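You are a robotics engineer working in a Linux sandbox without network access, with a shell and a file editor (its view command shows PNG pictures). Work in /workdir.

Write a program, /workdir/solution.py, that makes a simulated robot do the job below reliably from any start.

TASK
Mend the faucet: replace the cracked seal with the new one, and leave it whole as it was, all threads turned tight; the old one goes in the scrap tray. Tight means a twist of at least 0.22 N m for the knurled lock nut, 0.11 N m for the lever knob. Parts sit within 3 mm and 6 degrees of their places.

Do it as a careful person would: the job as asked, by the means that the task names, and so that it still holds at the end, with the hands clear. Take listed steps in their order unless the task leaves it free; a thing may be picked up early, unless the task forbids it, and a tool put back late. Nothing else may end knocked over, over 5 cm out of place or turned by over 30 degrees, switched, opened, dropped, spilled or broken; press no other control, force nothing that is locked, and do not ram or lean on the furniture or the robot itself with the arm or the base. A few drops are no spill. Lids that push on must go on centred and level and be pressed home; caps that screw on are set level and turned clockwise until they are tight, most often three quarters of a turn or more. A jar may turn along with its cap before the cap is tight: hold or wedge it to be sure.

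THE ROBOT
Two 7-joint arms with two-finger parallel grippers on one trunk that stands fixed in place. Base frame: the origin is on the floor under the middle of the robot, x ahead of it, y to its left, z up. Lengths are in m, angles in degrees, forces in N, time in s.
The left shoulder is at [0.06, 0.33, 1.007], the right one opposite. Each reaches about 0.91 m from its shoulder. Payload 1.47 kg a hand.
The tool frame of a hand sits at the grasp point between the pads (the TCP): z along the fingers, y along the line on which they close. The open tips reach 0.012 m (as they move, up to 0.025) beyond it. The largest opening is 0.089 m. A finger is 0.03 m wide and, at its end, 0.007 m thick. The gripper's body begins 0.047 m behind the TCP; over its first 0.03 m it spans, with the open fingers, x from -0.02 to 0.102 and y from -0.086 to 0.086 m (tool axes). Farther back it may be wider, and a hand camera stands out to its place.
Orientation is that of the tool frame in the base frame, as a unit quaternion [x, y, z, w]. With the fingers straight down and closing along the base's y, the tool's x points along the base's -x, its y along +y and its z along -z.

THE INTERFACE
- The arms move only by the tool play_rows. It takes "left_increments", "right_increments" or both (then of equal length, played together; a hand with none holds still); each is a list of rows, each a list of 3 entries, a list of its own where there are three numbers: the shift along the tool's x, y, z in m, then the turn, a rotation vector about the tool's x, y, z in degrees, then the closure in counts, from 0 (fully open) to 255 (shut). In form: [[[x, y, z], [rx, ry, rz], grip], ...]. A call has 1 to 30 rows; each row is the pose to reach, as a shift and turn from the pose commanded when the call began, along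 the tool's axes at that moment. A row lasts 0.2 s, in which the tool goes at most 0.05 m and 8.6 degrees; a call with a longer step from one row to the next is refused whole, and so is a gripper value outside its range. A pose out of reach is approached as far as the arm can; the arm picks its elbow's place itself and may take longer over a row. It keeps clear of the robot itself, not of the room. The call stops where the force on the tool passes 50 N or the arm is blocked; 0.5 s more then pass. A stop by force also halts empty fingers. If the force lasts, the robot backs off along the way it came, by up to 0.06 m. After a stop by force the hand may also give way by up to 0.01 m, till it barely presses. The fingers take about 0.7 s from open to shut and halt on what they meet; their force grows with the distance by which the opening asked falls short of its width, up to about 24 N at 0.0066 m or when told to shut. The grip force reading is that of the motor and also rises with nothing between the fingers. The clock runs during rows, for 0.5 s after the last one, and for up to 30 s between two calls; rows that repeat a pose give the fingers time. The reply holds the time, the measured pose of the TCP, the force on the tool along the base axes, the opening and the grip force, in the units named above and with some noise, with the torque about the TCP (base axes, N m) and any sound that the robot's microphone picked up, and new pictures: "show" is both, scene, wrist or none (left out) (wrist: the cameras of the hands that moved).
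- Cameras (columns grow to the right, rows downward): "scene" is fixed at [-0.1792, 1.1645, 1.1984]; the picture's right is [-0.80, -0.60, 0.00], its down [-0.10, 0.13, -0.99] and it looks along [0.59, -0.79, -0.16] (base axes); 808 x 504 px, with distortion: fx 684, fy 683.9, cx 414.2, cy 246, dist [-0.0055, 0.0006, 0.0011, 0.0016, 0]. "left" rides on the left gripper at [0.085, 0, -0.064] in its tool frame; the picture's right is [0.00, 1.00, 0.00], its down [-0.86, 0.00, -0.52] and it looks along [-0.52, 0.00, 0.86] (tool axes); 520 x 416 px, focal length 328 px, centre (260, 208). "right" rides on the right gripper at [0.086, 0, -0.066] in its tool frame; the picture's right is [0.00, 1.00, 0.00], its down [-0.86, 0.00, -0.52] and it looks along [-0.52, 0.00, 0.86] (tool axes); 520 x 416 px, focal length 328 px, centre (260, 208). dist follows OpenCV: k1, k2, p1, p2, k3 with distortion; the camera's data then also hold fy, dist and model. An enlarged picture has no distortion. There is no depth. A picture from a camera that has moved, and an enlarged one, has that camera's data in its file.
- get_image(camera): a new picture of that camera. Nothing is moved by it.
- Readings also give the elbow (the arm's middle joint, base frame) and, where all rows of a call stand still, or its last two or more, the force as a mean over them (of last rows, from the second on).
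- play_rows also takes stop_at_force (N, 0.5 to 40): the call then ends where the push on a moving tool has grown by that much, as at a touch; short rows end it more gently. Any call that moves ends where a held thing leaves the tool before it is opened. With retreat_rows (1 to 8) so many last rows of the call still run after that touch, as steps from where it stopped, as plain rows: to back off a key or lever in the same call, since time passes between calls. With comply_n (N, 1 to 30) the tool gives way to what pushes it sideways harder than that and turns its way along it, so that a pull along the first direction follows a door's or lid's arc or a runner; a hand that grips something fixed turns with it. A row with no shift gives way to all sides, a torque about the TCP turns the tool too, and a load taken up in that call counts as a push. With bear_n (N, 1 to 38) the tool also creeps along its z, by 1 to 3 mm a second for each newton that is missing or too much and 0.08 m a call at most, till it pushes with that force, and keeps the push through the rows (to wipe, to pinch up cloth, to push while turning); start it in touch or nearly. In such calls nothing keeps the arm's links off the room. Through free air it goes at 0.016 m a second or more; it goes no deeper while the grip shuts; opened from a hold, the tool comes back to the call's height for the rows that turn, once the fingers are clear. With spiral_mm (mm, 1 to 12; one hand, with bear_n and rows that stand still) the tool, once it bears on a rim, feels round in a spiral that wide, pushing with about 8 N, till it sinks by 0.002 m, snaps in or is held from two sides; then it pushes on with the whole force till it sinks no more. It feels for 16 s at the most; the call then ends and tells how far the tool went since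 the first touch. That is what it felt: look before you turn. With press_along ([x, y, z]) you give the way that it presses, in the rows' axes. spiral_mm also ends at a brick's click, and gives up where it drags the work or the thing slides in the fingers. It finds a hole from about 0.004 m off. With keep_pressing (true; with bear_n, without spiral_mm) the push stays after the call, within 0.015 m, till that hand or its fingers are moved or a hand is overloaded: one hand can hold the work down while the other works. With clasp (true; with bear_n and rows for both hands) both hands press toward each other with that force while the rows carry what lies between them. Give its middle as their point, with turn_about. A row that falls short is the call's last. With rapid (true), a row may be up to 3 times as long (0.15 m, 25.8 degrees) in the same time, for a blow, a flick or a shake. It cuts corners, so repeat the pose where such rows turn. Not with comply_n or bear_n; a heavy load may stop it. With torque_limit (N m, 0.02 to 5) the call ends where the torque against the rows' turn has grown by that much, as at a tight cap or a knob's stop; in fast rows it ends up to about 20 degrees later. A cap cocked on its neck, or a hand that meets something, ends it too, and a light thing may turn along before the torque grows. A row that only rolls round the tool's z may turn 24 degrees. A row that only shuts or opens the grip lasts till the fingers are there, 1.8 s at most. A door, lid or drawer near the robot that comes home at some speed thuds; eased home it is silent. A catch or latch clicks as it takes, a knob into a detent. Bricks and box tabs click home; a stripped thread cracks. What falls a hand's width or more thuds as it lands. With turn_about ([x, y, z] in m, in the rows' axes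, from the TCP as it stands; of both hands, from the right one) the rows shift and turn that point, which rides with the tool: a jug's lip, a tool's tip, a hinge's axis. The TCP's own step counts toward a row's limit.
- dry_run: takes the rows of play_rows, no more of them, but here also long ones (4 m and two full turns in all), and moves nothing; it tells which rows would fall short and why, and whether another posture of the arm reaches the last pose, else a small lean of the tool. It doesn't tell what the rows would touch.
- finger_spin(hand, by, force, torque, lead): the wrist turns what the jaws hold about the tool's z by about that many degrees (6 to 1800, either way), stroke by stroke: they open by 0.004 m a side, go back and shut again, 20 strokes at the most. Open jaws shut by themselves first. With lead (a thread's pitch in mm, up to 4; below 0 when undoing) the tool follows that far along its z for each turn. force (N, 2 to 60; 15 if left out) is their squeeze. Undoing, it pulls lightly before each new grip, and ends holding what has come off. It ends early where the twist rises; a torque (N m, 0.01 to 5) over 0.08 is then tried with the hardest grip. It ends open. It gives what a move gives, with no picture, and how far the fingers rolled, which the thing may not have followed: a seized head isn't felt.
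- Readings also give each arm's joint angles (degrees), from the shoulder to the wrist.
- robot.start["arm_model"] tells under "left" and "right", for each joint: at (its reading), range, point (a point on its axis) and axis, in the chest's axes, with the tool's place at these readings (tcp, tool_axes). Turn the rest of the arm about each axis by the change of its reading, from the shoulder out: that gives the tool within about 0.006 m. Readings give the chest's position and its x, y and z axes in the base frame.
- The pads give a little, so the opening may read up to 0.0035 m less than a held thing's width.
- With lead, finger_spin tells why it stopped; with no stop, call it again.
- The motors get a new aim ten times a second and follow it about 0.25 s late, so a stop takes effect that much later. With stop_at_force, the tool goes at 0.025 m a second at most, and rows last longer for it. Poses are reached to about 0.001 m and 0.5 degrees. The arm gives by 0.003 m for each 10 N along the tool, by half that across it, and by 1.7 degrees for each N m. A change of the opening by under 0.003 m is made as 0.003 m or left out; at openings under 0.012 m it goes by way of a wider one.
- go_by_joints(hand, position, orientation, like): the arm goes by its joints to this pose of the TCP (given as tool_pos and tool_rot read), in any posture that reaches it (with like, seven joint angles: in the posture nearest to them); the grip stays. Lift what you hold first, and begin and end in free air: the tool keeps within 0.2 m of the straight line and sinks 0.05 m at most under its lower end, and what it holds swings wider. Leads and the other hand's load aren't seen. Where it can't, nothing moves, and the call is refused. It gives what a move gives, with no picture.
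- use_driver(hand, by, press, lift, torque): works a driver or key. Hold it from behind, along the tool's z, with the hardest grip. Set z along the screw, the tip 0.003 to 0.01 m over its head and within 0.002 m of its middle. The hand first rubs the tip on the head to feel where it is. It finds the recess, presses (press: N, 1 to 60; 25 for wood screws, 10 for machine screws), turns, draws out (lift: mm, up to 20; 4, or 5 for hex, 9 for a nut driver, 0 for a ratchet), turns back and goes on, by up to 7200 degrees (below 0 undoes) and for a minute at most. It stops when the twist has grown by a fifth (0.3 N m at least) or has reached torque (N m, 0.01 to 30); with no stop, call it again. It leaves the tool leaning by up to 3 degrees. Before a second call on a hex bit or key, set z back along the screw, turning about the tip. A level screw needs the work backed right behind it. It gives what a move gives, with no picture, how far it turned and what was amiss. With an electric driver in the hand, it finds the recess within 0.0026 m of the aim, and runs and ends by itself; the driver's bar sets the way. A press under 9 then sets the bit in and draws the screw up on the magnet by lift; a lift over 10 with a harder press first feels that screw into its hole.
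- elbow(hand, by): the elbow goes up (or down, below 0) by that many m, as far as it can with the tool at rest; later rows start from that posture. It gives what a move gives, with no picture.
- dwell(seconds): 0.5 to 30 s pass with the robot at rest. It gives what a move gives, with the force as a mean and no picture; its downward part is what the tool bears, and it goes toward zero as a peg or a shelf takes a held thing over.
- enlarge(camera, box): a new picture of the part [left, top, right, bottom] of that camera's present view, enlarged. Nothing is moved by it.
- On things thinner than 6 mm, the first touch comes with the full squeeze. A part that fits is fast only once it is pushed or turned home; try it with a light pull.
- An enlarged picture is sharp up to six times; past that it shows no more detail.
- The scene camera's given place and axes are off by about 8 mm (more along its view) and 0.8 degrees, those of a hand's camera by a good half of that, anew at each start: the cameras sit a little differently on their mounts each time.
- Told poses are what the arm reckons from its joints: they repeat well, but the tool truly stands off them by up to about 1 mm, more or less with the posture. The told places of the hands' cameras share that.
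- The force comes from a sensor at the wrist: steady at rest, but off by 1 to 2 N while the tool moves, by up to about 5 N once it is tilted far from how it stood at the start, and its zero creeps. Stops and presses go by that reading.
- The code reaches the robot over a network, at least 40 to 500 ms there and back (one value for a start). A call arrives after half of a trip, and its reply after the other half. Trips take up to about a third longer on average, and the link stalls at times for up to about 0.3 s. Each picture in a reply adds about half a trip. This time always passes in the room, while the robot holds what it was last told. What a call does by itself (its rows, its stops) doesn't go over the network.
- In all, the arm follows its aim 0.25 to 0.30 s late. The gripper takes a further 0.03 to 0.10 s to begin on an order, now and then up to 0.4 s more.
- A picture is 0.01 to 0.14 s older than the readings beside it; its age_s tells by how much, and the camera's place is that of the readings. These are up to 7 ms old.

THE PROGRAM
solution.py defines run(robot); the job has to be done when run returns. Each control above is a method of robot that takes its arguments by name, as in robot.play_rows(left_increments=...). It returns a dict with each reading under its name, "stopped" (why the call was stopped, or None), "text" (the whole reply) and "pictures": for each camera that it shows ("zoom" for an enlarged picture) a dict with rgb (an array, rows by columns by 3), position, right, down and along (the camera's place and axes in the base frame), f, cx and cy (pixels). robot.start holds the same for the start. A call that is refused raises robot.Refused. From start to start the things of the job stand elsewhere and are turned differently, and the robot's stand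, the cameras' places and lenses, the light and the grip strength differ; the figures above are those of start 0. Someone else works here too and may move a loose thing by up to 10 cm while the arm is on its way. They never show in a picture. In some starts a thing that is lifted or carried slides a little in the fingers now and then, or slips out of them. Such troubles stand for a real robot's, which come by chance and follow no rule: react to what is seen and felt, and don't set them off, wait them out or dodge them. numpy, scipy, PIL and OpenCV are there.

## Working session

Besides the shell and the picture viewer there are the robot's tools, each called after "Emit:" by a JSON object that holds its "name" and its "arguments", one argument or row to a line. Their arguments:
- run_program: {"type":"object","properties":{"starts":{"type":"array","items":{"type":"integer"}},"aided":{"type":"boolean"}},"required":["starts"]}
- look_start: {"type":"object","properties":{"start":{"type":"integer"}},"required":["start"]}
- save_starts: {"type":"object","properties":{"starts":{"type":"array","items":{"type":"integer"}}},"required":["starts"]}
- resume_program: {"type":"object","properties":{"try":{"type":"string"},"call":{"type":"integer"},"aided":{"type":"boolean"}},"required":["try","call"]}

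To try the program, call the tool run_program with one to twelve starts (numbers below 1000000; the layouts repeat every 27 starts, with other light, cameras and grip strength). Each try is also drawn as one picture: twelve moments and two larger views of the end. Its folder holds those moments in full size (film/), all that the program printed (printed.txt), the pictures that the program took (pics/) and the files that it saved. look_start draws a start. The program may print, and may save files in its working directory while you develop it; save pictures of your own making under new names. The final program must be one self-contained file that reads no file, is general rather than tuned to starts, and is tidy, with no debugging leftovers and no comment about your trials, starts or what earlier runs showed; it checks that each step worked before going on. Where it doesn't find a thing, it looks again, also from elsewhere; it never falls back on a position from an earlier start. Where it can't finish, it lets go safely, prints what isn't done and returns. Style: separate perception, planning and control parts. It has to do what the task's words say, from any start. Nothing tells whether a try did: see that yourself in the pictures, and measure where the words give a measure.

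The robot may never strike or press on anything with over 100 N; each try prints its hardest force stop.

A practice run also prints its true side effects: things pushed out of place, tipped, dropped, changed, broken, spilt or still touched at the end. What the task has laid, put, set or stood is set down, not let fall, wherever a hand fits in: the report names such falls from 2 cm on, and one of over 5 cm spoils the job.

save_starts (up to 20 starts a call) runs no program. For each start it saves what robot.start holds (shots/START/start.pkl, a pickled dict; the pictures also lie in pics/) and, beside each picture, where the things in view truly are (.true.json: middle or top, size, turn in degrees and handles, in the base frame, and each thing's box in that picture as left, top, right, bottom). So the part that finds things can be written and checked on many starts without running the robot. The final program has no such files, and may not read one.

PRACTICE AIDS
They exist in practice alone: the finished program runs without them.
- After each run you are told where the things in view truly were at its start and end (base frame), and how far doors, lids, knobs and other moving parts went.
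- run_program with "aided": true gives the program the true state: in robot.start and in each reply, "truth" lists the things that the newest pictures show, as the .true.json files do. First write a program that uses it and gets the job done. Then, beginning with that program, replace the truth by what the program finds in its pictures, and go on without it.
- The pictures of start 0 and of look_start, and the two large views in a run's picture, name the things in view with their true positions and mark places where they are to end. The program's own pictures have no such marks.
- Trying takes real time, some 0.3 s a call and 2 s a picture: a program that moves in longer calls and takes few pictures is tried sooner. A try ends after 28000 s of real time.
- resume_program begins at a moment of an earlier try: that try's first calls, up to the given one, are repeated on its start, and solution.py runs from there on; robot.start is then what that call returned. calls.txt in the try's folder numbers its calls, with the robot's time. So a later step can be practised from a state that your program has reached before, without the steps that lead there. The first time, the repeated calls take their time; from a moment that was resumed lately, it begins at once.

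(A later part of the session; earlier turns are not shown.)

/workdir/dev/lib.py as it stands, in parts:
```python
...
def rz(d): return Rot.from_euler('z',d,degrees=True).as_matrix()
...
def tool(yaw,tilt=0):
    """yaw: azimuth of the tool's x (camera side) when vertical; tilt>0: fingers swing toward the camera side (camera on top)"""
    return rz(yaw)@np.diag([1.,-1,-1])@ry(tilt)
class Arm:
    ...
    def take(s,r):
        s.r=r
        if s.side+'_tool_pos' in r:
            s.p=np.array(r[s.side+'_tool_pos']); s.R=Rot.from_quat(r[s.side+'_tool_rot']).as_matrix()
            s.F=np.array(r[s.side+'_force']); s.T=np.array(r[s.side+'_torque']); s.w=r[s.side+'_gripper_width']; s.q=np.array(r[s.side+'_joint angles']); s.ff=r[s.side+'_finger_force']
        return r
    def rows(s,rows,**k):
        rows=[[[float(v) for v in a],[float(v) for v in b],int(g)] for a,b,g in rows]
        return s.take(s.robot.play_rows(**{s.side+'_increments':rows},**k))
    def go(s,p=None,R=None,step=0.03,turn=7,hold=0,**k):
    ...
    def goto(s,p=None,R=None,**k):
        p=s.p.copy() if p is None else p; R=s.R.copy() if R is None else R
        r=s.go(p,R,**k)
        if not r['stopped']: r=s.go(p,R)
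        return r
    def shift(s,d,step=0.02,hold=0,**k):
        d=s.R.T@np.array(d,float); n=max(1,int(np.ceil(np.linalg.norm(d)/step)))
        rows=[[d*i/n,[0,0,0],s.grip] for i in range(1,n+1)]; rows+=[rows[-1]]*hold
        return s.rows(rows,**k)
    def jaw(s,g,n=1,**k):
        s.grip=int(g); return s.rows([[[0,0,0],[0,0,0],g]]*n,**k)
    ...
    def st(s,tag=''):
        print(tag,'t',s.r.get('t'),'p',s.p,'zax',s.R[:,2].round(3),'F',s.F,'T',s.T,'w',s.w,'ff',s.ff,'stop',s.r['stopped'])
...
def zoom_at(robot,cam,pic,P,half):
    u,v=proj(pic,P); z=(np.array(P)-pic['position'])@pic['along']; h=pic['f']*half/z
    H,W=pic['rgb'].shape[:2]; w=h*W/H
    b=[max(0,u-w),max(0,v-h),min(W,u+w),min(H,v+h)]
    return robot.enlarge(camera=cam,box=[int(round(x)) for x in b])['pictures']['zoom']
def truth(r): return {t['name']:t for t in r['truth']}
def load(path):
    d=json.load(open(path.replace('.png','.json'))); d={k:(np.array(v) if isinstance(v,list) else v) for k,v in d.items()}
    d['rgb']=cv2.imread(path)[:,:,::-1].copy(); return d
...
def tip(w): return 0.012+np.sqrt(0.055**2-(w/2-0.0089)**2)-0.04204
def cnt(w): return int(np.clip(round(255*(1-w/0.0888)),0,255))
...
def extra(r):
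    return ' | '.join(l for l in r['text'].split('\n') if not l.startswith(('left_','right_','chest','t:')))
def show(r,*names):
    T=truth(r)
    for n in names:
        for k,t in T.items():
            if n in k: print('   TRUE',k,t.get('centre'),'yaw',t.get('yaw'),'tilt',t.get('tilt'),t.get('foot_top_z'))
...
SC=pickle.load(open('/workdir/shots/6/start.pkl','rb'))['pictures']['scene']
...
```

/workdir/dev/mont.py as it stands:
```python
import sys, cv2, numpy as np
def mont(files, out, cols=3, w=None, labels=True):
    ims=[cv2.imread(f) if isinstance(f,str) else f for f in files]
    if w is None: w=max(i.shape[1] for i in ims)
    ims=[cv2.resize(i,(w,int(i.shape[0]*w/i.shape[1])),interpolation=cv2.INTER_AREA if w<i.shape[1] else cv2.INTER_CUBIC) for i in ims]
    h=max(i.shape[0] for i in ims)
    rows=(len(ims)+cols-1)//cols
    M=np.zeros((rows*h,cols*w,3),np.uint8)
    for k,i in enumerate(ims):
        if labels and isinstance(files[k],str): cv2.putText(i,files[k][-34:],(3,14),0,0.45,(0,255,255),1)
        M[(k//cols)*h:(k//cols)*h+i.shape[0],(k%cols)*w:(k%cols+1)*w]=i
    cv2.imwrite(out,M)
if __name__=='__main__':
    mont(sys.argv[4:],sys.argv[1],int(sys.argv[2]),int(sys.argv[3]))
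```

```bash
cd /workdir; cut -c1-170 runs/020_start6/printed.txt | head -8; python3 dev/mont.py dev/m.png 3 480 runs/019_start6/pics/376_left.png runs/019_start6/pics/378_left.png $(ls runs/020_start6/pics/*left.png | tail -1)
```

```text
s t 665.2 p [0.7419 0.3837 0.8069] zax [ 0.107 -0.358 -0.928] F [0.8 0.4 0.9] T [0.04 0.05 0.03] w 0.0204 ff 27.5 stop None
0 [0.742  0.3839 0.8132] [ 0.4  0.3 -2.7] [-0.02  0.06 -0.04] [0.74, 0.39, 0.808] 1 -0.0052
1 [0.742  0.3836 0.8207] [-0.2  0.  -2.8] [ 0.06 -0.01  0.01] [0.74, 0.39, 0.816] 1 -0.0047
2 [0.7417 0.384  0.8276] [ 0.9 -0.8 -2.9] [0.09 0.03 0.05] [0.74, 0.39, 0.823] 1 -0.0046
3 [0.7422 0.3839 0.8346] [ 0.2 -0.1 -2.7] [0.05 0.   0.02] [0.74, 0.39, 0.829] 1 -0.0056
4 [0.7426 0.3838 0.8423] [ 0.1 -0.1 -2.6] [0.06 0.03 0.  ] [0.741, 0.39, 0.837] 1 -0.0053
5 [0.7418 0.3844 0.8487] [ 0.4 -0.4 -2.5] [0.07 0.03 0.02] [0.74, 0.391, 0.844] 1 -0.0047
6 [0.7419 0.3839 0.8557] [ 0.4  0.  -2.7] [ 0.04  0.06 -0.01] [0.74, 0.39, 0.851] 1 -0.0047
```

View /workdir/dev/m.png

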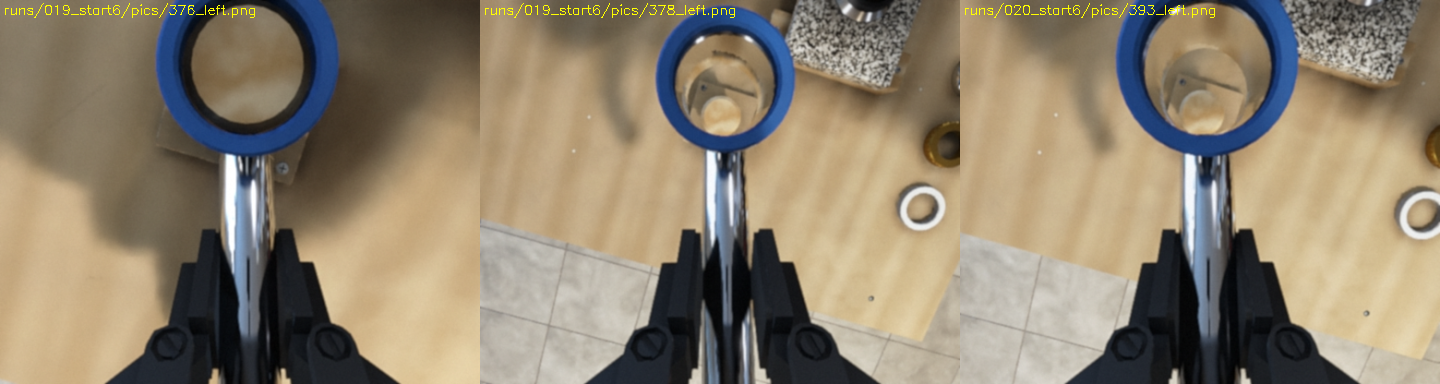

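```bash
cd /workdir; cat > solution.py <<'E'
import sys; sys.path.insert(0,'/workdir/dev')
from lib import *
def run(robot):
    L=Arm(robot,'left'); sc=SC; L.grip=255; L.st('s')
    for k in range(4):
        r=robot.get_image(camera='left'); L.take(r); T=truth(r)['swivel spout']; print(k,r['t'],L.p,L.F,L.T,T['centre'],T['tilt'],round(T['centre'][2]-L.p[2],4))
    for k in range(3):
        r=L.shift([0,0,-.02],show='wrist'); T=truth(r)['swivel spout']; print(k,L.p,L.F,L.T,T['centre'],T['tilt'],round(T['centre'][2]-L.p[2],4))
E
```

```text
(no output)
```

Emit:
{"name": "resume_program", "arguments": {
  "try": "019_start6",
  "call": 322,
  "aided": true
}}

```text
start 6: the program crashed; ended at 674 s after 1 calls; force stops 0; side effects: fc spout is still touched; picture: runs/021_start6/film.png
truly, at the start (base frame, m): new seal middle [0.603, 0.048, 0.744], turned -57.0 degrees; swivel spout middle [0.641, 0.238, 0.868], turned -70.0 degrees; blue top seal middle [0.67, 0.16, 0.871], turned -90.0 degrees; glide ring middle [0.67, 0.16, 0.88], turned -90.0 degrees; dome cover middle [0.67, 0.16, 0.905], turned -90.0 degrees; faucet lever middle [0.67, 0.129, 0.923], turned -90.0 degrees; knurled lock nut middle [0.67, 0.16, 0.891], turned -90.0 degrees; lever knob middle [0.67, 0.16, 0.943], turned -90.0 degrees; cracked seal middle [0.67, 0.16, 0.812], turned -90.0 degrees; scrap tray top [0.612, -0.07, 0.743], turned -13.0 degrees
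truly, at the end (base frame, m): new seal middle [0.671, 0.16, 0.812], turned -101.0 degrees; swivel spout middle [0.739, 0.391, 1.007], turned -73.0 degrees; blue top seal middle [0.764, 0.311, 1.012], turned -109.0 degrees; glide ring middle [0.5, 0.339, 0.744], turned -89.0 degrees; dome cover middle [0.501, 0.179, 0.747], turned -90.0 degrees; faucet lever middle [0.5, -0.003, 0.751], turned -90.0 degrees; knurled lock nut middle [0.5, 0.26, 0.746], turned 1.0 degrees; lever knob middle [0.5, 0.1, 0.75], turned -177.0 degrees; cracked seal middle [0.604, -0.071, 0.748], turned -138.0 degrees; scrap tray top [0.612, -0.07, 0.743], turned -13.0 degrees
s t 672.4 p [0.7413 0.3844 1.0123] zax [ 0.107 -0.358 -0.928] F [ 0.2 -0.3 -3.3] T [0.07 0.04 0.  ] w 0.0204 ff 28.0 stop None
Traceback (most recent call last):
  File "solution.py", line 6, in run
    r=robot.get_image(camera='left'); L.take(r); T=truth(r)['swivel spout']; print(k,r['t'],L.p,L.F,L.T,T['centre'],T['tilt'],round(T['centre'][2]-L.p[2],4))
                                                                                     ~^^^^^
KeyError: 't'
```

```bash
cd /workdir
cat > solution.py <<'E'
import sys; sys.path.insert(0,'/workdir/dev')
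from lib import *
def pick(L,xy,grab,w,az=0):
    L.grip=cnt(w+.014); L.go([*L.p[:2],max(L.p[2],1.0)]); L.go([*xy,1.0],tool(az)); L.goto([*xy,.83],tool(az),show='wrist'); L.goto([*xy,.74+grab+tip(w)],tool(az),stop_at_force=8)
    L.jaw(255,3,show='wrist'); L.st('pick'); L.go([*xy,1.0],tool(az),show='wrist')
def put(L,c,zb,grab,w,name,az=0,f=4):
    z=zb+grab+tip(w); L.go(c+Z*1.0,tool(az)); L.goto(c+Z*.985,tool(az),show='wrist'); L.go(c+Z*(z-.004),tool(az),step=.003,stop_at_force=f,show='wrist'); L.st('put '+name); print('  expect',z); show(L.r,name)
def run(robot):
    L=Arm(robot,'left'); sc=SC; L.grip=255
    c=np.array([.67,.16,0])
    L.shift([0,0,.07],step=0.004,stop_at_force=15); r=L.shift([0,0,.135],show='wrist'); show(r,'spout','blue'); L.st('up')
    az=-70; u=rz(az)@[-1,0,0]; R=tool(az,22); p=c+u*0.078+Z*0.872
    r=L.goto(p+Z*.14,R); r=robot.get_image(camera='left'); show(r,'spout','blue')
    r=L.goto(p+Z*.078,R,step=.006,stop_at_force=6,show='wrist'); L.st('over shoulder'); zoom_at(robot,'scene',sc,c+Z*.9,0.06)
    r=L.shift(-Z*.085,step=0.003,stop_at_force=6,show='wrist'); L.st('on post'); show(r,'spout','blue'); print(p); zoom_at(robot,'scene',sc,c+Z*.86,0.06)
    r=L.jaw(cnt(.04),2,show='wrist'); show(r,'spout','blue'); L.shift(Z*.15)
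    pick(L,(.5,.339),.001,.053); put(L,c,.876,.001,.053,'glide'); r=L.jaw(cnt(.065),2,show='wrist'); show(r,'glide','spout','blue')
    pick(L,(.5,.26),.001,.05); put(L,c,.894,.001,.05,'nut'); zoom_at(robot,'scene',sc,c+Z*.89,0.04)
E
```

```text
(no output)
```

Emit:
{"name": "resume_program", "arguments": {
  "try": "019_start6",
  "call": 320,
  "aided": true
}}

```text
start 6: the program ran to its end; ended at 754 s after 38 calls; force stops 0; side effects: none; picture: runs/022_start6/film.png
truly, at the start (base frame, m): new seal middle [0.603, 0.048, 0.744], turned -57.0 degrees; swivel spout middle [0.641, 0.238, 0.868], turned -70.0 degrees; blue top seal middle [0.67, 0.16, 0.871], turned -90.0 degrees; glide ring middle [0.67, 0.16, 0.88], turned -90.0 degrees; dome cover middle [0.67, 0.16, 0.905], turned -90.0 degrees; faucet lever middle [0.67, 0.129, 0.923], turned -90.0 degrees; knurled lock nut middle [0.67, 0.16, 0.891], turned -90.0 degrees; lever knob middle [0.67, 0.16, 0.943], turned -90.0 degrees; cracked seal middle [0.67, 0.16, 0.812], turned -90.0 degrees; scrap tray top [0.612, -0.07, 0.743], turned -13.0 degrees
truly, at the end (base frame, m): new seal middle [0.671, 0.16, 0.813], turned -101.0 degrees; swivel spout middle [0.646, 0.241, 0.866], turned -74.0 degrees; blue top seal middle [0.67, 0.161, 0.872], turned -110.0 degrees; glide ring middle [0.67, 0.16, 0.881], turned -90.0 degrees; dome cover middle [0.501, 0.179, 0.747], turned -90.0 degrees; faucet lever middle [0.5, -0.003, 0.751], turned -90.0 degrees; knurled lock nut middle [0.487, 0.252, 0.746], turned -1.0 degrees; lever knob middle [0.5, 0.1, 0.75], turned -177.0 degrees; cracked seal middle [0.604, -0.071, 0.748], turned -138.0 degrees; scrap tray top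 [0.612, -0.07, 0.743], turned -13.0 degrees; scrap tray middle [0.612, -0.07, 0.754], turned -13.0 degrees; faucet leaflet middle [0.922, -0.03, 0.873], turned -93.0 degrees
   TRUE swivel spout [0.74, 0.391, 1.007] yaw -73.0 tilt 1 [0.955, 1.059]
   TRUE blue top seal [0.765, 0.311, 1.012] yaw -109.0 tilt 1 [1.007, 1.017]
up t 672.6 p [0.7421 0.3842 1.0122] zax [ 0.107 -0.358 -0.928] F [ 0.3  0.1 -2.8] T [ 0.    0.03 -0.01] w 0.0204 ff 28.3 stop None
   TRUE swivel spout [0.641, 0.24, 1.008] yaw -70.0 tilt 1 [0.955, 1.06]
   TRUE blue top seal [0.67, 0.161, 1.012] yaw -106.0 tilt 1 [1.007, 1.017]
over shoulder t 682.1 p [0.6437 0.2339 0.9492] zax [ 0.125 -0.352 -0.928] F [ 0.3  0.  -2.7] T [ 0.06  0.05 -0.01] w 0.0204 ff 27.4 stop None
on post t 689.6 p [0.6438 0.2326 0.8716] zax [ 0.129 -0.353 -0.926] F [-0.2  0.5 -1.9] T [-0.01  0.04 -0.02] w 0.0204 ff 28.2 stop stopped in row 29 (left hand): the force on the tool changed by as much as was asked; the commanded pose now lies on the row's line, as far along as the tool got
   TRUE swivel spout [0.642, 0.239, 0.866] yaw -70.0 tilt 1 [0.813, 0.92]
   TRUE blue top seal [0.67, 0.161, 0.872] yaw -106.0 tilt 1 [0.867, 0.877]
[0.6433 0.2333 0.872 ]
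   TRUE swivel spout [0.642, 0.239, 0.866] yaw -71.0 tilt 2 [0.813, 0.92]
   TRUE blue top seal [0.67, 0.161, 0.872] yaw -106.0 tilt 2 [0.867, 0.878]
pick t 709.8 p [0.5006 0.3396 0.7638] zax [ 0.002  0.002 -1.   ] F [0.2 0.3 2.6] T [-0.05 -0.01  0.  ] w 0.0532 ff 27.9 stop None
put glide t 725.3 p [0.6709 0.1597 0.9011] zax [ 0.004 -0.002 -1.   ] F [0.3 0.4 0.7] T [-0.07 -0.01  0.  ] w 0.0532 ff 28.0 stop stopped in row 30 (left hand): the force on the tool changed by as much as was asked; the commanded pose now lies on the row's line, as far along as the tool got
  expect 0.8990679648422388
   TRUE glide ring [0.67, 0.16, 0.882] yaw -89.0 tilt 0 [0.877, 0.887]
   TRUE glide ring [0.67, 0.16, 0.881] yaw -90.0 tilt 2 [0.876, 0.887]
   TRUE swivel spout [0.646, 0.241, 0.866] yaw -74.0 tilt 2 [0.812, 0.92]
   TRUE blue top seal [0.67, 0.161, 0.872] yaw -110.0 tilt 2 [0.867, 0.878]
pick t 742.5 p [0.5005 0.26   0.7638] zax [ 0.002 -0.002 -1.   ] F [-0.4  0.4  0.3] T [-0.07 -0.09 -0.01] w 0.0504 ff 28.1 stop None
put nut t 753.4 p [0.6698 0.1599 0.9661] zax [ 0.  0. -1.] F [0.4 0.2 0.8] T [-0.03  0.03  0.  ] w 0.0 ff 22.7 stop stopped in row 9 (left hand): the force on the tool changed by as much as was asked; the commanded pose now lies on the row's line, as far along as the tool got
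  expect 0.917550778659381
   TRUE knurled lock nut [0.487, 0.252, 0.746] yaw -1.0 tilt 0 [0.74, 0.753]
```

```bash
cd /workdir; tail -14 runs/022_start6/calls.txt | tr '\n' ';'; for f in $(ls runs/022_start6/pics/*left.json | tail -5); do python3 -c "
import json,sys; d=json.load(open('$f')); print('$f',d['position'])"; done;  python3 dev/mont.py dev/m.png 3 480 $(ls runs/022_start6/pics/*left.png | tail -5 | head -3) $(ls runs/022_start6/pics/*zoom.png)
```

```text
345 727.1 s play_rows;346 729.1 s play_rows;347 731.5 s play_rows;348 733.7 s play_rows;349 735.1 s play_rows;350 738.7 s play_rows;351 739.9 s play_rows;352 742.5 s play_rows;353 745.4 s play_rows;354 748.0 s play_rows;355 749.3 s play_rows;356 750.7 s play_rows;357 753.4 s play_rows;358 754.1 s enlarge;runs/022_start6/pics/408_left.json [0.5871, 0.2603, 0.8968]
runs/022_start6/pics/413_left.json [0.5869, 0.2601, 0.8306]
runs/022_start6/pics/414_left.json [0.5855, 0.2601, 1.0671]
runs/022_start6/pics/416_left.json [0.7572, 0.1598, 1.0517]
runs/022_start6/pics/418_left.json [0.7563, 0.1603, 1.0328]
```

View /workdir/dev/m.png

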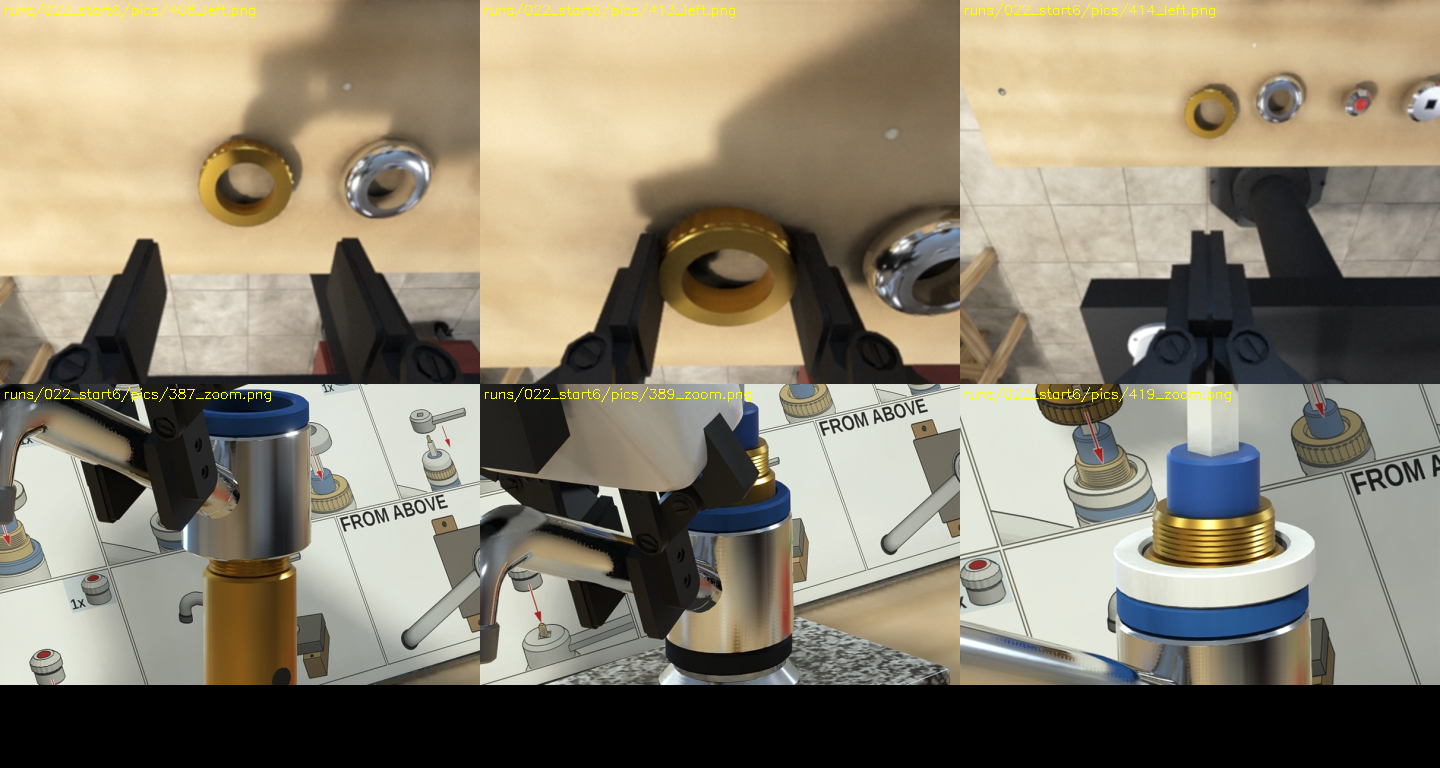

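```bash
cd /workdir
cat >> dev/lib.py <<'E'
def pick(L,xy,grab,w,az=0):
    L.grip=cnt(w+.014); L.go([*L.p[:2],max(L.p[2],1.0)]); L.go([*xy,1.0],tool(az)); L.goto([*xy,.83],tool(az),show='wrist'); L.goto([*xy,.74+grab+tip(w)],tool(az),stop_at_force=8)
    L.jaw(255,3,show='wrist'); L.st('pick'); L.go([*xy,1.0],tool(az),show='wrist'); L.st('lifted')
def put(L,c,zb,grab,w,name,az=0,f=4):
    z=zb+grab+tip(w); L.go(c+Z*1.0,tool(az)); L.goto(c+Z*.985,tool(az),show='wrist'); L.go(c+Z*(z-.004),tool(az),step=.003,stop_at_force=f,show='wrist'); L.st('put '+name); print('  expect',z); show(L.r,name)
E
cat > solution.py <<'E'
import sys; sys.path.insert(0,'/workdir/dev')
from lib import *
def run(robot):
    L=Arm(robot,'left'); sc=SC; L.grip=255
    c=np.array([.67,.16,0]); L.go([*L.p[:2],1.0]); L.st('up')
    put(L,c,.894,.001,.05,'nut'); zoom_at(robot,'scene',sc,c+Z*.89,0.04)
    for k in range(9):
        r=L.take(robot.finger_spin(hand='left',by=360,lead=1.5,torque=0.3)); print(k,r['t'],L.p,L.T,L.w,extra(r)[:330]); r2=robot.get_image(camera='left'); show(r2,'nut','spout')
        if abs(r['fingers rolled'])<300: break
    zoom_at(robot,'scene',sc,c+Z*.89,0.04)
E
```

```text
(no output)
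```

Emit:
{"name": "resume_program", "arguments": {
  "try": "022_start6",
  "call": 352,
  "aided": true
}}

```text
start 6: the program ran to its end; ended at 755 s after 9 calls; force stops 0; side effects: none; picture: runs/023_start6/film.png
truly, at the start (base frame, m): new seal middle [0.603, 0.048, 0.744], turned -57.0 degrees; swivel spout middle [0.641, 0.238, 0.868], turned -70.0 degrees; blue top seal middle [0.67, 0.16, 0.871], turned -90.0 degrees; glide ring middle [0.67, 0.16, 0.88], turned -90.0 degrees; dome cover middle [0.67, 0.16, 0.905], turned -90.0 degrees; faucet lever middle [0.67, 0.129, 0.923], turned -90.0 degrees; knurled lock nut middle [0.67, 0.16, 0.891], turned -90.0 degrees; lever knob middle [0.67, 0.16, 0.943], turned -90.0 degrees; cracked seal middle [0.67, 0.16, 0.812], turned -90.0 degrees; scrap tray top [0.612, -0.07, 0.743], turned -13.0 degrees
truly, at the end (base frame, m): new seal middle [0.671, 0.16, 0.812], turned -101.0 degrees; swivel spout middle [0.647, 0.242, 0.903], turned -74.0 degrees; blue top seal middle [0.67, 0.162, 0.911], turned -110.0 degrees; glide ring middle [0.5, 0.339, 0.744], turned -89.0 degrees; dome cover middle [0.501, 0.179, 0.747], turned -90.0 degrees; faucet lever middle [0.5, -0.003, 0.751], turned -90.0 degrees; knurled lock nut middle [0.5, 0.26, 0.746], turned 1.0 degrees; lever knob middle [0.5, 0.1, 0.75], turned -177.0 degrees; cracked seal middle [0.604, -0.071, 0.748], turned -138.0 degrees; scrap tray top [0.612, -0.07, 0.743], turned -13.0 degrees; scrap tray middle [0.612, -0.07, 0.754], turned -13.0 degrees; faucet leaflet middle [0.922, -0.03, 0.873], turned -93.0 degrees
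up t 742.1 p [0.4991 0.2604 0.9998] zax [ 0.004  0.    -1.   ] F [0.  0.6 0.2] T [-0.1  -0.02 -0.03] w 0.0 ff 21.7 stop None
put nut t 749.8 p [0.67   0.1601 0.966 ] zax [ 0.004 -0.    -1.   ] F [-0.1  0.4  0.8] T [-0.05  0.03  0.  ] w 0.0 ff 21.9 stop stopped in row 9 (left hand): the force on the tool changed by as much as was asked; the commanded pose now lies on the row's line, as far along as the tool got
  expect 0.917550778659381
   TRUE knurled lock nut [0.5, 0.26, 0.746] yaw 1.0 tilt 0 [0.74, 0.753]
0 753.1 [0.67  0.16  0.966] [-0.04  0.03  0.  ] 0.0 fingers rolled: 0.0 | strokes: 0 | stopped: the jaws are shut, and hold nothing
   TRUE knurled lock nut [0.5, 0.26, 0.746] yaw 1.0 tilt 0 [0.74, 0.753]
   TRUE swivel spout [0.647, 0.242, 0.903] yaw -74.0 tilt 3 [0.845, 0.96]
```

```bash
cd /workdir; cut -c1-330 runs/023_start6/printed.txt | head -16
```

```text
up t 742.1 p [0.4991 0.2604 0.9998] zax [ 0.004  0.    -1.   ] F [0.  0.6 0.2] T [-0.1  -0.02 -0.03] w 0.0 ff 21.7 stop None
put nut t 749.8 p [0.67   0.1601 0.966 ] zax [ 0.004 -0.    -1.   ] F [-0.1  0.4  0.8] T [-0.05  0.03  0.  ] w 0.0 ff 21.9 stop stopped in row 9 (left hand): the force on the tool changed by as much as was asked; the commanded pose now lies on the row's line, as far along as the tool got
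  expect 0.917550778659381
   TRUE knurled lock nut [0.5, 0.26, 0.746] yaw 1.0 tilt 0 [0.74, 0.753]
0 753.1 [0.67  0.16  0.966] [-0.04  0.03  0.  ] 0.0 fingers rolled: 0.0 | strokes: 0 | stopped: the jaws are shut, and hold nothing
   TRUE knurled lock nut [0.5, 0.26, 0.746] yaw 1.0 tilt 0 [0.74, 0.753]
   TRUE swivel spout [0.647, 0.242, 0.903] yaw -74.0 tilt 3 [0.845, 0.96]
```

```bash
cd /workdir; cat > solution.py <<'E'
import sys; sys.path.insert(0,'/workdir/dev')
from lib import *
def run(robot):
    L=Arm(robot,'left'); sc=SC; L.grip=255
    c=np.array([.67,.16,0])
    L.shift([0,0,.07],step=0.004,stop_at_force=15); r=L.shift([0,0,.135],show='wrist'); show(r,'spout','blue')
    az=-70; u=rz(az)@[-1,0,0]; R=tool(az,22); p=c+u*0.078+Z*0.872
    r=L.goto(p+Z*.14,R); L.goto(p+Z*.074,R,step=.006,stop_at_force=6)
    def rep(tag):
        r=L.r; T=truth(robot.get_image(camera='left'))['swivel spout']; print(tag,r['t'],((L.p-p)*1000).round(1),L.F,L.T,T['centre'],T['tilt'],T['yaw'],(r['stopped'] or '')[:40])
    for off in [(2.5,0),(0,2.5),(-2.5,0),(0,-2.5)]:
        o=np.array([*off,0])/1000
        for m in 'pcs':
            L.goto(p+Z*.074+o,R,step=.004)
            if m=='p': L.shift(-Z*.03,step=.002,stop_at_force=6)
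            if m=='c': L.shift(-Z*.03,step=.002,stop_at_force=10,comply_n=1)
            if m=='s':
                L.shift(-Z*.03,step=.002,stop_at_force=3)
                if L.r['stopped']: L.rows([[[0,0,0],[0,0,0],255]]*5,bear_n=5,spiral_mm=5,press_along=[float(v) for v in L.R.T@-Z]); print('   ',extra(L.r)[:200])
            rep(f'{off}{m}')
            L.shift(Z*(p[2]+.074-L.p[2]),step=.004,stop_at_force=15)
E
```

```text
(no output)
```

Emit:
{"name": "resume_program", "arguments": {
  "try": "019_start6",
  "call": 320,
  "aided": true
}}

```text
start 6: the program ran to its end; ended at 801 s after 69 calls; force stops 0; side effects: fc spout is still touched; picture: runs/024_start6/film.png
truly, at the start (base frame, m): new seal middle [0.603, 0.048, 0.744], turned -57.0 degrees; swivel spout middle [0.641, 0.238, 0.868], turned -70.0 degrees; blue top seal middle [0.67, 0.16, 0.871], turned -90.0 degrees; glide ring middle [0.67, 0.16, 0.88], turned -90.0 degrees; dome cover middle [0.67, 0.16, 0.905], turned -90.0 degrees; faucet lever middle [0.67, 0.129, 0.923], turned -90.0 degrees; knurled lock nut middle [0.67, 0.16, 0.891], turned -90.0 degrees; lever knob middle [0.67, 0.16, 0.943], turned -90.0 degrees; cracked seal middle [0.67, 0.16, 0.812], turned -90.0 degrees; scrap tray top [0.612, -0.07, 0.743], turned -13.0 degrees
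truly, at the end (base frame, m): new seal middle [0.671, 0.16, 0.812], turned -101.0 degrees; swivel spout middle [0.643, 0.231, 0.919], turned -66.0 degrees; blue top seal middle [0.782, 0.259, 0.752], turned -86.0 degrees; glide ring middle [0.5, 0.339, 0.744], turned -89.0 degrees; dome cover middle [0.501, 0.179, 0.747], turned -90.0 degrees; faucet lever middle [0.5, -0.003, 0.751], turned -90.0 degrees; knurled lock nut middle [0.5, 0.26, 0.746], turned 1.0 degrees; lever knob middle [0.5, 0.1, 0.75], turned -177.0 degrees; cracked seal middle [0.604, -0.071, 0.748], turned -138.0 degrees; scrap tray top [0.612, -0.07, 0.743], turned -13.0 degrees; scrap tray middle [0.612, -0.07, 0.754], turned -13.0 degrees; faucet leaflet middle [0.922, -0.03, 0.873], turned -93.0 degrees
   TRUE swivel spout [0.74, 0.391, 1.007] yaw -73.0 tilt 1 [0.955, 1.059]
   TRUE blue top seal [0.765, 0.311, 1.012] yaw -109.0 tilt 1 [1.007, 1.017]
(2.5, 0)p 686.3 [ 2.6  0.6 64.4] [-0.3  0.2 -2.6] [ 0.04  0.04 -0.02] [0.644, 0.241, 0.93] 3 -70.0 stopped in row 8 (left hand): the force 
(2.5, 0)c 695.0 [-2.3  7.8 47. ] [ 2.2  1.5 -0.6] [ 0.12 -0.08  0.21] [0.639, 0.248, 0.908] 15 -70.0 
    left joints allow a turn about the tool's z of: [140.0, -270.0] | the left tool went since the first touch: [-0.0079, 0.0055, -0.015] | stopped in row 5 (left hand): it sank and bears again, or is hel
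(2.5, 0)s 708.2 [-4.8  7.2 56.1] [-0.2  1.2 -2.4] [0.   0.02 0.01] [0.637, 0.246, 0.914] 27 -68.0 stopped in row 5 (left hand): it sank an
(0, 2.5)p 715.8 [ 0.2  3.9 65.9] [-0.5  2.8 -1.7] [ 0.07  0.09 -0.02] [0.641, 0.244, 0.925] 19 -70.0 stopped in row 7 (left hand): the force 
(0, 2.5)c 723.2 [ 0.3  6.1 64.6] [-1.5  3.9 -2.5] [ 0.11  0.09 -0.07] [0.641, 0.246, 0.922] 24 -70.0 stopped in row 10 (left hand): the force
    left joints allow a turn about the tool's z of: [140.0, -270.0] | the left tool went since the first touch: [-0.0024, 0.005, -0.0177] | stopped in row 5 (left hand): it sank and bears again, or is hel
(0, 2.5)s 735.9 [-1.  10.  56.2] [-0.2  1.3 -1.5] [ 0.02 -0.01  0.06] [0.641, 0.246, 0.91] 41 -70.0 stopped in row 5 (left hand): it sank an
(-2.5, 0)p 744.2 [-2.6  1.3 69.7] [-0.9  1.1 -2.7] [ 0.05 -0.01  0.  ] [0.639, 0.241, 0.924] 33 -70.0 stopped in row 6 (left hand): the force 
(-2.5, 0)c 753.4 [-2.5  3.5 47.3] [-0.8  4.4  0.7] [-0.22 -0.04  0.02] [0.64, 0.239, 0.896] 53 -70.0 
    left joints allow a turn about the tool's z of: [140.0, -270.0] | the left tool went since the first touch: [-0.001, 0.0012, -0.0329] | stopped in row 5 (left hand): it sank and bears again, or is hel
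(-2.5, 0)s 767.8 [-3.5  2.  35.9] [ 0.2  0.1 -1.5] [-0.05 -0.02  0.04] [0.64, 0.234, 0.883] 63 -71.0 stopped in row 5 (left hand): it sank an
(0, -2.5)p 777.9 [-0.8 -1.2 43.7] [-1.1  3.9 -2. ] [-0.09  0.    0.  ] [0.642, 0.232, 0.889] 67 -66.0 
(0, -2.5)c 787.5 [-0.5 -1.6 43.4] [-1.   3.2 -2.3] [-0.07  0.01 -0.02] [0.643, 0.231, 0.889] 68 -65.0 
(0, -2.5)s 797.2 [-0.1 -1.3 43.6] [-0.8  2.3 -2.4] [-0.04 -0.01  0.01] [0.643, 0.232, 0.889] 68 -66.0
```

```bash
cd /workdir; cut -c1-330 runs/024_start6/printed.txt | head -8
```

```text
   TRUE swivel spout [0.74, 0.391, 1.007] yaw -73.0 tilt 1 [0.955, 1.059]
   TRUE blue top seal [0.765, 0.311, 1.012] yaw -109.0 tilt 1 [1.007, 1.017]
(2.5, 0)p 686.3 [ 2.6  0.6 64.4] [-0.3  0.2 -2.6] [ 0.04  0.04 -0.02] [0.644, 0.241, 0.93] 3 -70.0 stopped in row 8 (left hand): the force 
(2.5, 0)c 695.0 [-2.3  7.8 47. ] [ 2.2  1.5 -0.6] [ 0.12 -0.08  0.21] [0.639, 0.248, 0.908] 15 -70.0 
    left joints allow a turn about the tool's z of: [140.0, -270.0] | the left tool went since the first touch: [-0.0079, 0.0055, -0.015] | stopped in row 5 (left hand): it sank and bears again, or is hel
(2.5, 0)s 708.2 [-4.8  7.2 56.1] [-0.2  1.2 -2.4] [0.   0.02 0.01] [0.637, 0.246, 0.914] 27 -68.0 stopped in row 5 (left hand): it sank an
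(0, 2.5)p 715.8 [ 0.2  3.9 65.9] [-0.5  2.8 -1.7] [ 0.07  0.09 -0.02] [0.641, 0.244, 0.925] 19 -70.0 stopped in row 7 (left hand): the force 
(0, 2.5)c 723.2 [ 0.3  6.1 64.6] [-1.5  3.9 -2.5] [ 0.11  0.09 -0.07] [0.641, 0.246, 0.922] 24 -70.0 stopped in row 10 (left hand): the force
```

```bash
cd /workdir
cat > solution.py <<'E'
import sys; sys.path.insert(0,'/workdir/dev')
from lib import *
def run(robot):
    L=Arm(robot,'left'); L.jaw(cnt(.04),2); L.shift(Z*.2); L.go([.55,.28,1.0],tool(0))
    parts={'knurled lock nut':.05,'dome cover':.048,'glide ring':.053,'lever knob':.027}
    T=truth(robot.get_image(camera='scene')); P={n:np.array(T[n]['centre']) for n in parts}
    for k in range(36):
        n=list(parts)[k%4]; w=parts[n]; xy=P[n][:2]
        if P[n][2]<.7 or xy[0]<.44: continue
        L.grip=cnt(w+.014); L.go([*xy,.83],tool(0),step=.045); L.goto([*xy,.741+tip(w)],tool(0),stop_at_force=8); L.jaw(255,3); w0=L.w; log=[]
        for d in ([0,0,.03],[0,0,.05],[0,0,.07],[0,0,.09],[0,.1,0],[0,-.1,0]):
            r=L.shift(d,step=.03); log.append((L.w,bool(r['stopped'])))
            if L.w<w0-.004: break
        t=truth(robot.get_image(camera='scene'))[n]; print(k,n[:8],r['t'],'dz',round(L.p[2]-tip(w)-t['foot_top_z'][0],3),t['tilt'],'' if L.w>w0-.004 else (log,r['stopped'],t['centre'],xy))
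        if L.w>w0-.004:
            L.go([*xy,.775+tip(w)],step=.045); L.shift(-Z*.04,step=.004,stop_at_force=4); 
            if L.w<w0-.004: print('   lost going down')
        L.jaw(cnt(w+.014),2); L.shift(Z*.07); P[n]=np.array(truth(robot.get_image(camera='scene'))[n]['centre'])
E
```

```text
(no output)
```

Emit:
{"name": "resume_program", "arguments": {
  "try": "019_start6",
  "call": 320,
  "aided": true
}}

```text
start 6: the program ran to its end; ended at 1666 s after 569 calls; force stops 0; side effects: none; picture: runs/025_start6/film.png
truly, at the start (base frame, m): new seal middle [0.603, 0.048, 0.744], turned -57.0 degrees; swivel spout middle [0.641, 0.238, 0.868], turned -70.0 degrees; blue top seal middle [0.67, 0.16, 0.871], turned -90.0 degrees; glide ring middle [0.67, 0.16, 0.88], turned -90.0 degrees; dome cover middle [0.67, 0.16, 0.905], turned -90.0 degrees; faucet lever middle [0.67, 0.129, 0.923], turned -90.0 degrees; knurled lock nut middle [0.67, 0.16, 0.891], turned -90.0 degrees; lever knob middle [0.67, 0.16, 0.943], turned -90.0 degrees; cracked seal middle [0.67, 0.16, 0.812], turned -90.0 degrees; scrap tray top [0.612, -0.07, 0.743], turned -13.0 degrees
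truly, at the end (base frame, m): new seal middle [0.671, 0.16, 0.812], turned -101.0 degrees; swivel spout middle [0.741, 0.39, 0.802], turned -73.0 degrees; blue top seal middle [0.765, 0.31, 0.807], turned -109.0 degrees; glide ring middle [0.504, 0.338, 0.744], turned -90.0 degrees; dome cover middle [0.511, 0.161, 0.747], turned -90.0 degrees; faucet lever middle [0.5, -0.003, 0.751], turned -90.0 degrees; knurled lock nut middle [0.502, 0.261, 0.746], turned 0.0 degrees; lever knob middle [0.502, 0.099, 0.75], turned -169.0 degrees; cracked seal middle [0.604, -0.071, 0.748], turned -138.0 degrees; scrap tray top [0.612, -0.07, 0.743], turned -13.0 degrees; scrap tray middle [0.612, -0.07, 0.754], turned -13.0 degrees; leg socket middle [0.51, -0.265, 0.762], turned 0.0 degrees; leg socket middle [0.612, -0.265, 0.762], turned 0.0 degrees; faucet leaflet middle [0.922, -0.03, 0.873], turned -93.0 degrees; toe kick clip middle [0.722, -0.269, 0.75], turned -102.0 degrees
0 knurled  692.0 dz 0.002 0 
1 dome cov 720.2 dz 0.0 0 
2 glide ri 747.8 dz 0.001 0 
3 lever kn 775.9 dz 0.001 0 
4 knurled  804.0 dz 0.001 0 
5 dome cov 824.1 dz 0.038 0 ([(0.0484, False), (0.0, True)], 'stopped in row 1 (left hand): the held thing left the tool; the commanded pose is now the measured one', [0.503, 0.182, 0.747], array([0.501, 0.179]))
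6 glide ri 847.4 dz 0.002 0 
7 lever kn 877.6 dz 0.009 0 
8 knurled  905.3 dz 0.002 0 
9 dome cov 932.8 dz 0.0 0 
10 glide ri 960.3 dz 0.001 0 
11 lever kn 988.9 dz 0.002 0 
12 knurled  1017.3 dz 0.001 0 
13 dome cov 1045.1 dz 0.001 0 
14 glide ri 1073.4 dz 0.002 0 
15 lever kn 1102.0 dz 0.001 0 
16 knurled  1130.1 dz 0.004 0 
17 dome cov 1157.3 dz 0.001 0 
18 glide ri 1185.5 dz 0.001 0 
19 lever kn 1213.6 dz 0.0 0 
20 knurled  1241.3 dz 0.001 0 
21 dome cov 1265.2 dz 0.151 0 ([(0.0484, False), (0.0484, False), (0.0, True)], 'stopped in row 3 (left hand): the held thing left the tool; the commanded pose is now the measured one', [0.511, 0.161, 0.747], array([0.502, 0.181]))
22 glide ri 1288.0 dz 0.0 0 
23 lever kn 1316.6 dz 0.001 0 
24 knurled  1344.9 dz -0.0 0 
25 dome cov 1373.1 dz 0.001 0 
26 glide ri 1401.3 dz 0.001 0 
27 lever kn 1430.3 dz 0.003 0 
28 knurled  1458.5 dz 0.001 0 
29 dome cov 1486.4 dz 0.001 0 
30 glide ri 1515.6 dz 0.001 0 
31 lever kn 1543.5 dz 0.001 0 
32 knurled  1571.8 dz 0.001 0 
33 dome cov 1599.8 dz 0.002 0 
34 glide ri 1627.9 dz 0.0 0 
35 lever kn 1656.3 dz 0.002 0
```

```bash
cd /workdir; cut -c1-330 runs/025_start6/printed.txt | head -12
```

```text
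0 knurled  692.0 dz 0.002 0 
1 dome cov 720.2 dz 0.0 0 
2 glide ri 747.8 dz 0.001 0 
3 lever kn 775.9 dz 0.001 0 
4 knurled  804.0 dz 0.001 0 
5 dome cov 824.1 dz 0.038 0 ([(0.0484, False), (0.0, True)], 'stopped in row 1 (left hand): the held thing left the tool; the commanded pose is now the measured one', [0.503, 0.182, 0.747], array([0.501, 0.179]))
6 glide ri 847.4 dz 0.002 0 
7 lever kn 877.6 dz 0.009 0 
8 knurled  905.3 dz 0.002 0 
9 dome cov 932.8 dz 0.0 0 
10 glide ri 960.3 dz 0.001 0 
11 lever kn 988.9 dz 0.002 0 
```

```bash
cd /workdir
cat >> dev/lib.py <<'E'
def touch(L,d,dist,f=2,step=.001):
    d=np.array(d,float); r=L.shift(d*dist,step=step,stop_at_force=f); return L.p.copy(),bool(r['stopped'])
def centre(L,dirs,dist=.008,f=2):
    for d in dirs:
        d=np.array(d,float); a,sa=touch(L,d,dist,f); b,sb=touch(L,-d,2*dist,f); L.shift(d*((a-b)@d/2)); print('  centre',sa,sb,'gap',round((a-b)@d,4),L.p)
E
cat > solution.py <<'E'
import sys; sys.path.insert(0,'/workdir/dev')
from lib import *
def run(robot):
    L=Arm(robot,'left'); sc=SC; L.grip=255
    c=np.array([.67,.16,0])
    L.shift([0,0,.07],step=0.004,stop_at_force=15); r=L.shift([0,0,.135],show='wrist'); show(r,'spout','blue')
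    az=-70; u=rz(az)@[-1,0,0]; R=tool(az,22); p=c+u*0.078+Z*0.872
    r=L.goto(p+Z*.14+[.001,-.001,0],R); L.goto(p+Z*.074+[.001,-.001,0],R,step=.006,stop_at_force=3)
    centre(L,[u,np.cross(u,Z)]); show(robot.get_image(camera='left'),'spout'); print(p)
    r=L.shift(-Z*.012,step=0.001,stop_at_force=2); L.st('in')
    r=L.shift(-Z*.066,step=0.0023,stop_at_force=3,show='wrist'); L.st('on post'); show(r,'spout','blue')
    r=L.jaw(cnt(.04),2,show='wrist'); show(r,'spout','blue'); L.shift(Z*.15)
    pick(L,(.5,.339),.001,.053); put(L,c,.876,.001,.053,'glide'); r=L.jaw(cnt(.065),2,show='wrist'); show(r,'glide','spout','blue')
    pick(L,(.5,.26),.001,.05); put(L,c,.894,.001,.05,'nut'); zoom_at(robot,'scene',sc,c+Z*.89,0.04)
    for k in range(9):
        r=L.take(robot.finger_spin(hand='left',by=360,lead=1.5,torque=0.3)); print(k,r['t'],L.p,L.T,L.w,extra(r)[:330]); r2=robot.get_image(camera='left'); show(r2,'nut','spout')
        if abs(r['fingers rolled'])<300: break
    zoom_at(robot,'scene',sc,c+Z*.89,0.04)
E
```

```text
(no output)
```

Emit:
{"name": "resume_program", "arguments": {
  "try": "019_start6",
  "call": 320,
  "aided": true
}}

```text
start 6: the program ran to its end; ended at 812 s after 48 calls; force stops 0; side effects: none; picture: runs/026_start6/film.png
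truly, at the start (base frame, m): new seal middle [0.603, 0.048, 0.744], turned -57.0 degrees; swivel spout middle [0.641, 0.238, 0.868], turned -70.0 degrees; blue top seal middle [0.67, 0.16, 0.871], turned -90.0 degrees; glide ring middle [0.67, 0.16, 0.88], turned -90.0 degrees; dome cover middle [0.67, 0.16, 0.905], turned -90.0 degrees; faucet lever middle [0.67, 0.129, 0.923], turned -90.0 degrees; knurled lock nut middle [0.67, 0.16, 0.891], turned -90.0 degrees; lever knob middle [0.67, 0.16, 0.943], turned -90.0 degrees; cracked seal middle [0.67, 0.16, 0.812], turned -90.0 degrees; scrap tray top [0.612, -0.07, 0.743], turned -13.0 degrees
truly, at the end (base frame, m): new seal middle [0.671, 0.16, 0.812], turned -101.0 degrees; swivel spout middle [0.653, 0.25, 0.906], turned -78.0 degrees; blue top seal middle [0.677, 0.17, 0.928], turned -139.0 degrees; glide ring middle [0.775, -0.004, 0.744], turned 142.0 degrees; dome cover middle [0.501, 0.179, 0.747], turned -90.0 degrees; faucet lever middle [0.5, -0.003, 0.751], turned -90.0 degrees; knurled lock nut middle [0.77, 0.184, 0.746], turned -167.0 degrees; lever knob middle [0.5, 0.1, 0.75], turned -177.0 degrees; cracked seal middle [0.603, -0.072, 0.748], turned -138.0 degrees; scrap tray top [0.611, -0.071, 0.743], turned -13.0 degrees; scrap tray middle [0.611, -0.071, 0.754], turned -13.0 degrees; faucet leaflet middle [0.922, -0.03, 0.873], turned -93.0 degrees
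 (left hand): the force on the tool changed by as much as was asked; the commanded pose now lies on the row's line, as far along as the tool got
   TRUE swivel spout [0.641, 0.24, 0.93] yaw -70.0 tilt 3 [0.873, 0.987]
   TRUE blue top seal [0.67, 0.161, 0.939] yaw -106.0 tilt 3 [0.932, 0.945]
   TRUE swivel spout [0.641, 0.247, 0.909] yaw -71.0 tilt 12 [0.835, 0.982]
   TRUE blue top seal [0.666, 0.172, 0.93] yaw -105.0 tilt 12 [0.918, 0.942]
pick t 719.4 p [0.5002 0.3396 0.7627] zax [ 0.004  0.006 -1.   ] F [0.3 0.  0.1] T [0.   0.03 0.  ] w 0.0532 ff 27.7 stop None
lifted t 722.2 p [0.4994 0.3396 1.0001] zax [-0.    -0.002 -1.   ] F [ 0.6  0.5 -0.3] T [-0.09  0.07 -0.02] w 0.0532 ff 28.4 stop None
put glide t 730.9 p [0.6703 0.1596 0.9602] zax [ 0.  0. -1.] F [-0.1  0.1  0.6] T [-0.02 -0.05  0.  ] w 0.0532 ff 27.4 stop stopped in row 10 (left hand): the force on the tool changed by as much as was asked; the commanded pose now lies on the row's line, as far along as the tool got
  expect 0.8990679648422388
   TRUE glide ring [0.669, 0.159, 0.942] yaw -89.0 tilt 0 [0.937, 0.947]
   TRUE glide ring [0.669, 0.159, 0.942] yaw -89.0 tilt 0 [0.937, 0.947]
   TRUE swivel spout [0.647, 0.249, 0.908] yaw -74.0 tilt 13 [0.833, 0.983]
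   TRUE blue top seal [0.667, 0.173, 0.93] yaw -109.0 tilt 13 [0.918, 0.941]
pick t 747.8 p [0.4999 0.2598 0.7634] zax [ 0.  0. -1.] F [0.1 0.2 0.2] T [-0.07 -0.01  0.  ] w 0.0504 ff 28.2 stop None
lifted t 750.5 p [0.5002 0.2606 1.0005] zax [-0.002 -0.    -1.   ] F [ 0.2  0.3 -1. ] T [-0.04  0.01  0.  ] w 0.0504 ff 27.8 stop None
put nut t 758.3 p [0.6702 0.1598 0.9696] zax [ 0.  0. -1.] F [0.2 0.3 0.5] T [-0.08 -0.01 -0.01] w 0.0504 ff 27.6 stop stopped in row 7 (left hand): the force on the tool changed by as much as was asked; the commanded pose now lies on the row's line, as far along as the tool got
  expect 0.917550778659381
   TRUE knurled lock nut [0.67, 0.16, 0.953] yaw 1.0 tilt 0 [0.946, 0.959]
0 779.0 [0.6696 0.1596 0.9682] [-0.06  0.03 -0.01] 0.0748 fingers rolled: 360.0 | strokes: 3
   TRUE knurled lock nut [0.67, 0.159, 0.951] yaw 1.0 tilt 1 [0.945, 0.958]
   TRUE swivel spout [0.65, 0.25, 0.907] yaw -76.0 tilt 13 [0.833, 0.981]
1 810.4 [0.6702 0.1599 0.9641] [-0.07 -0.04  0.  ] 0.0056 heard: thud | fingers rolled: 190.0 | strokes: 2 | stopped: the grip shut on nothing
   TRUE knurled lock nut [0.77, 0.184, 0.746] yaw -167.0 tilt 180 [0.74, 0.753]
   TRUE swivel spout [0.653, 0.25, 0.906] yaw -78.0 tilt 13 [0.832, 0.98]
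```

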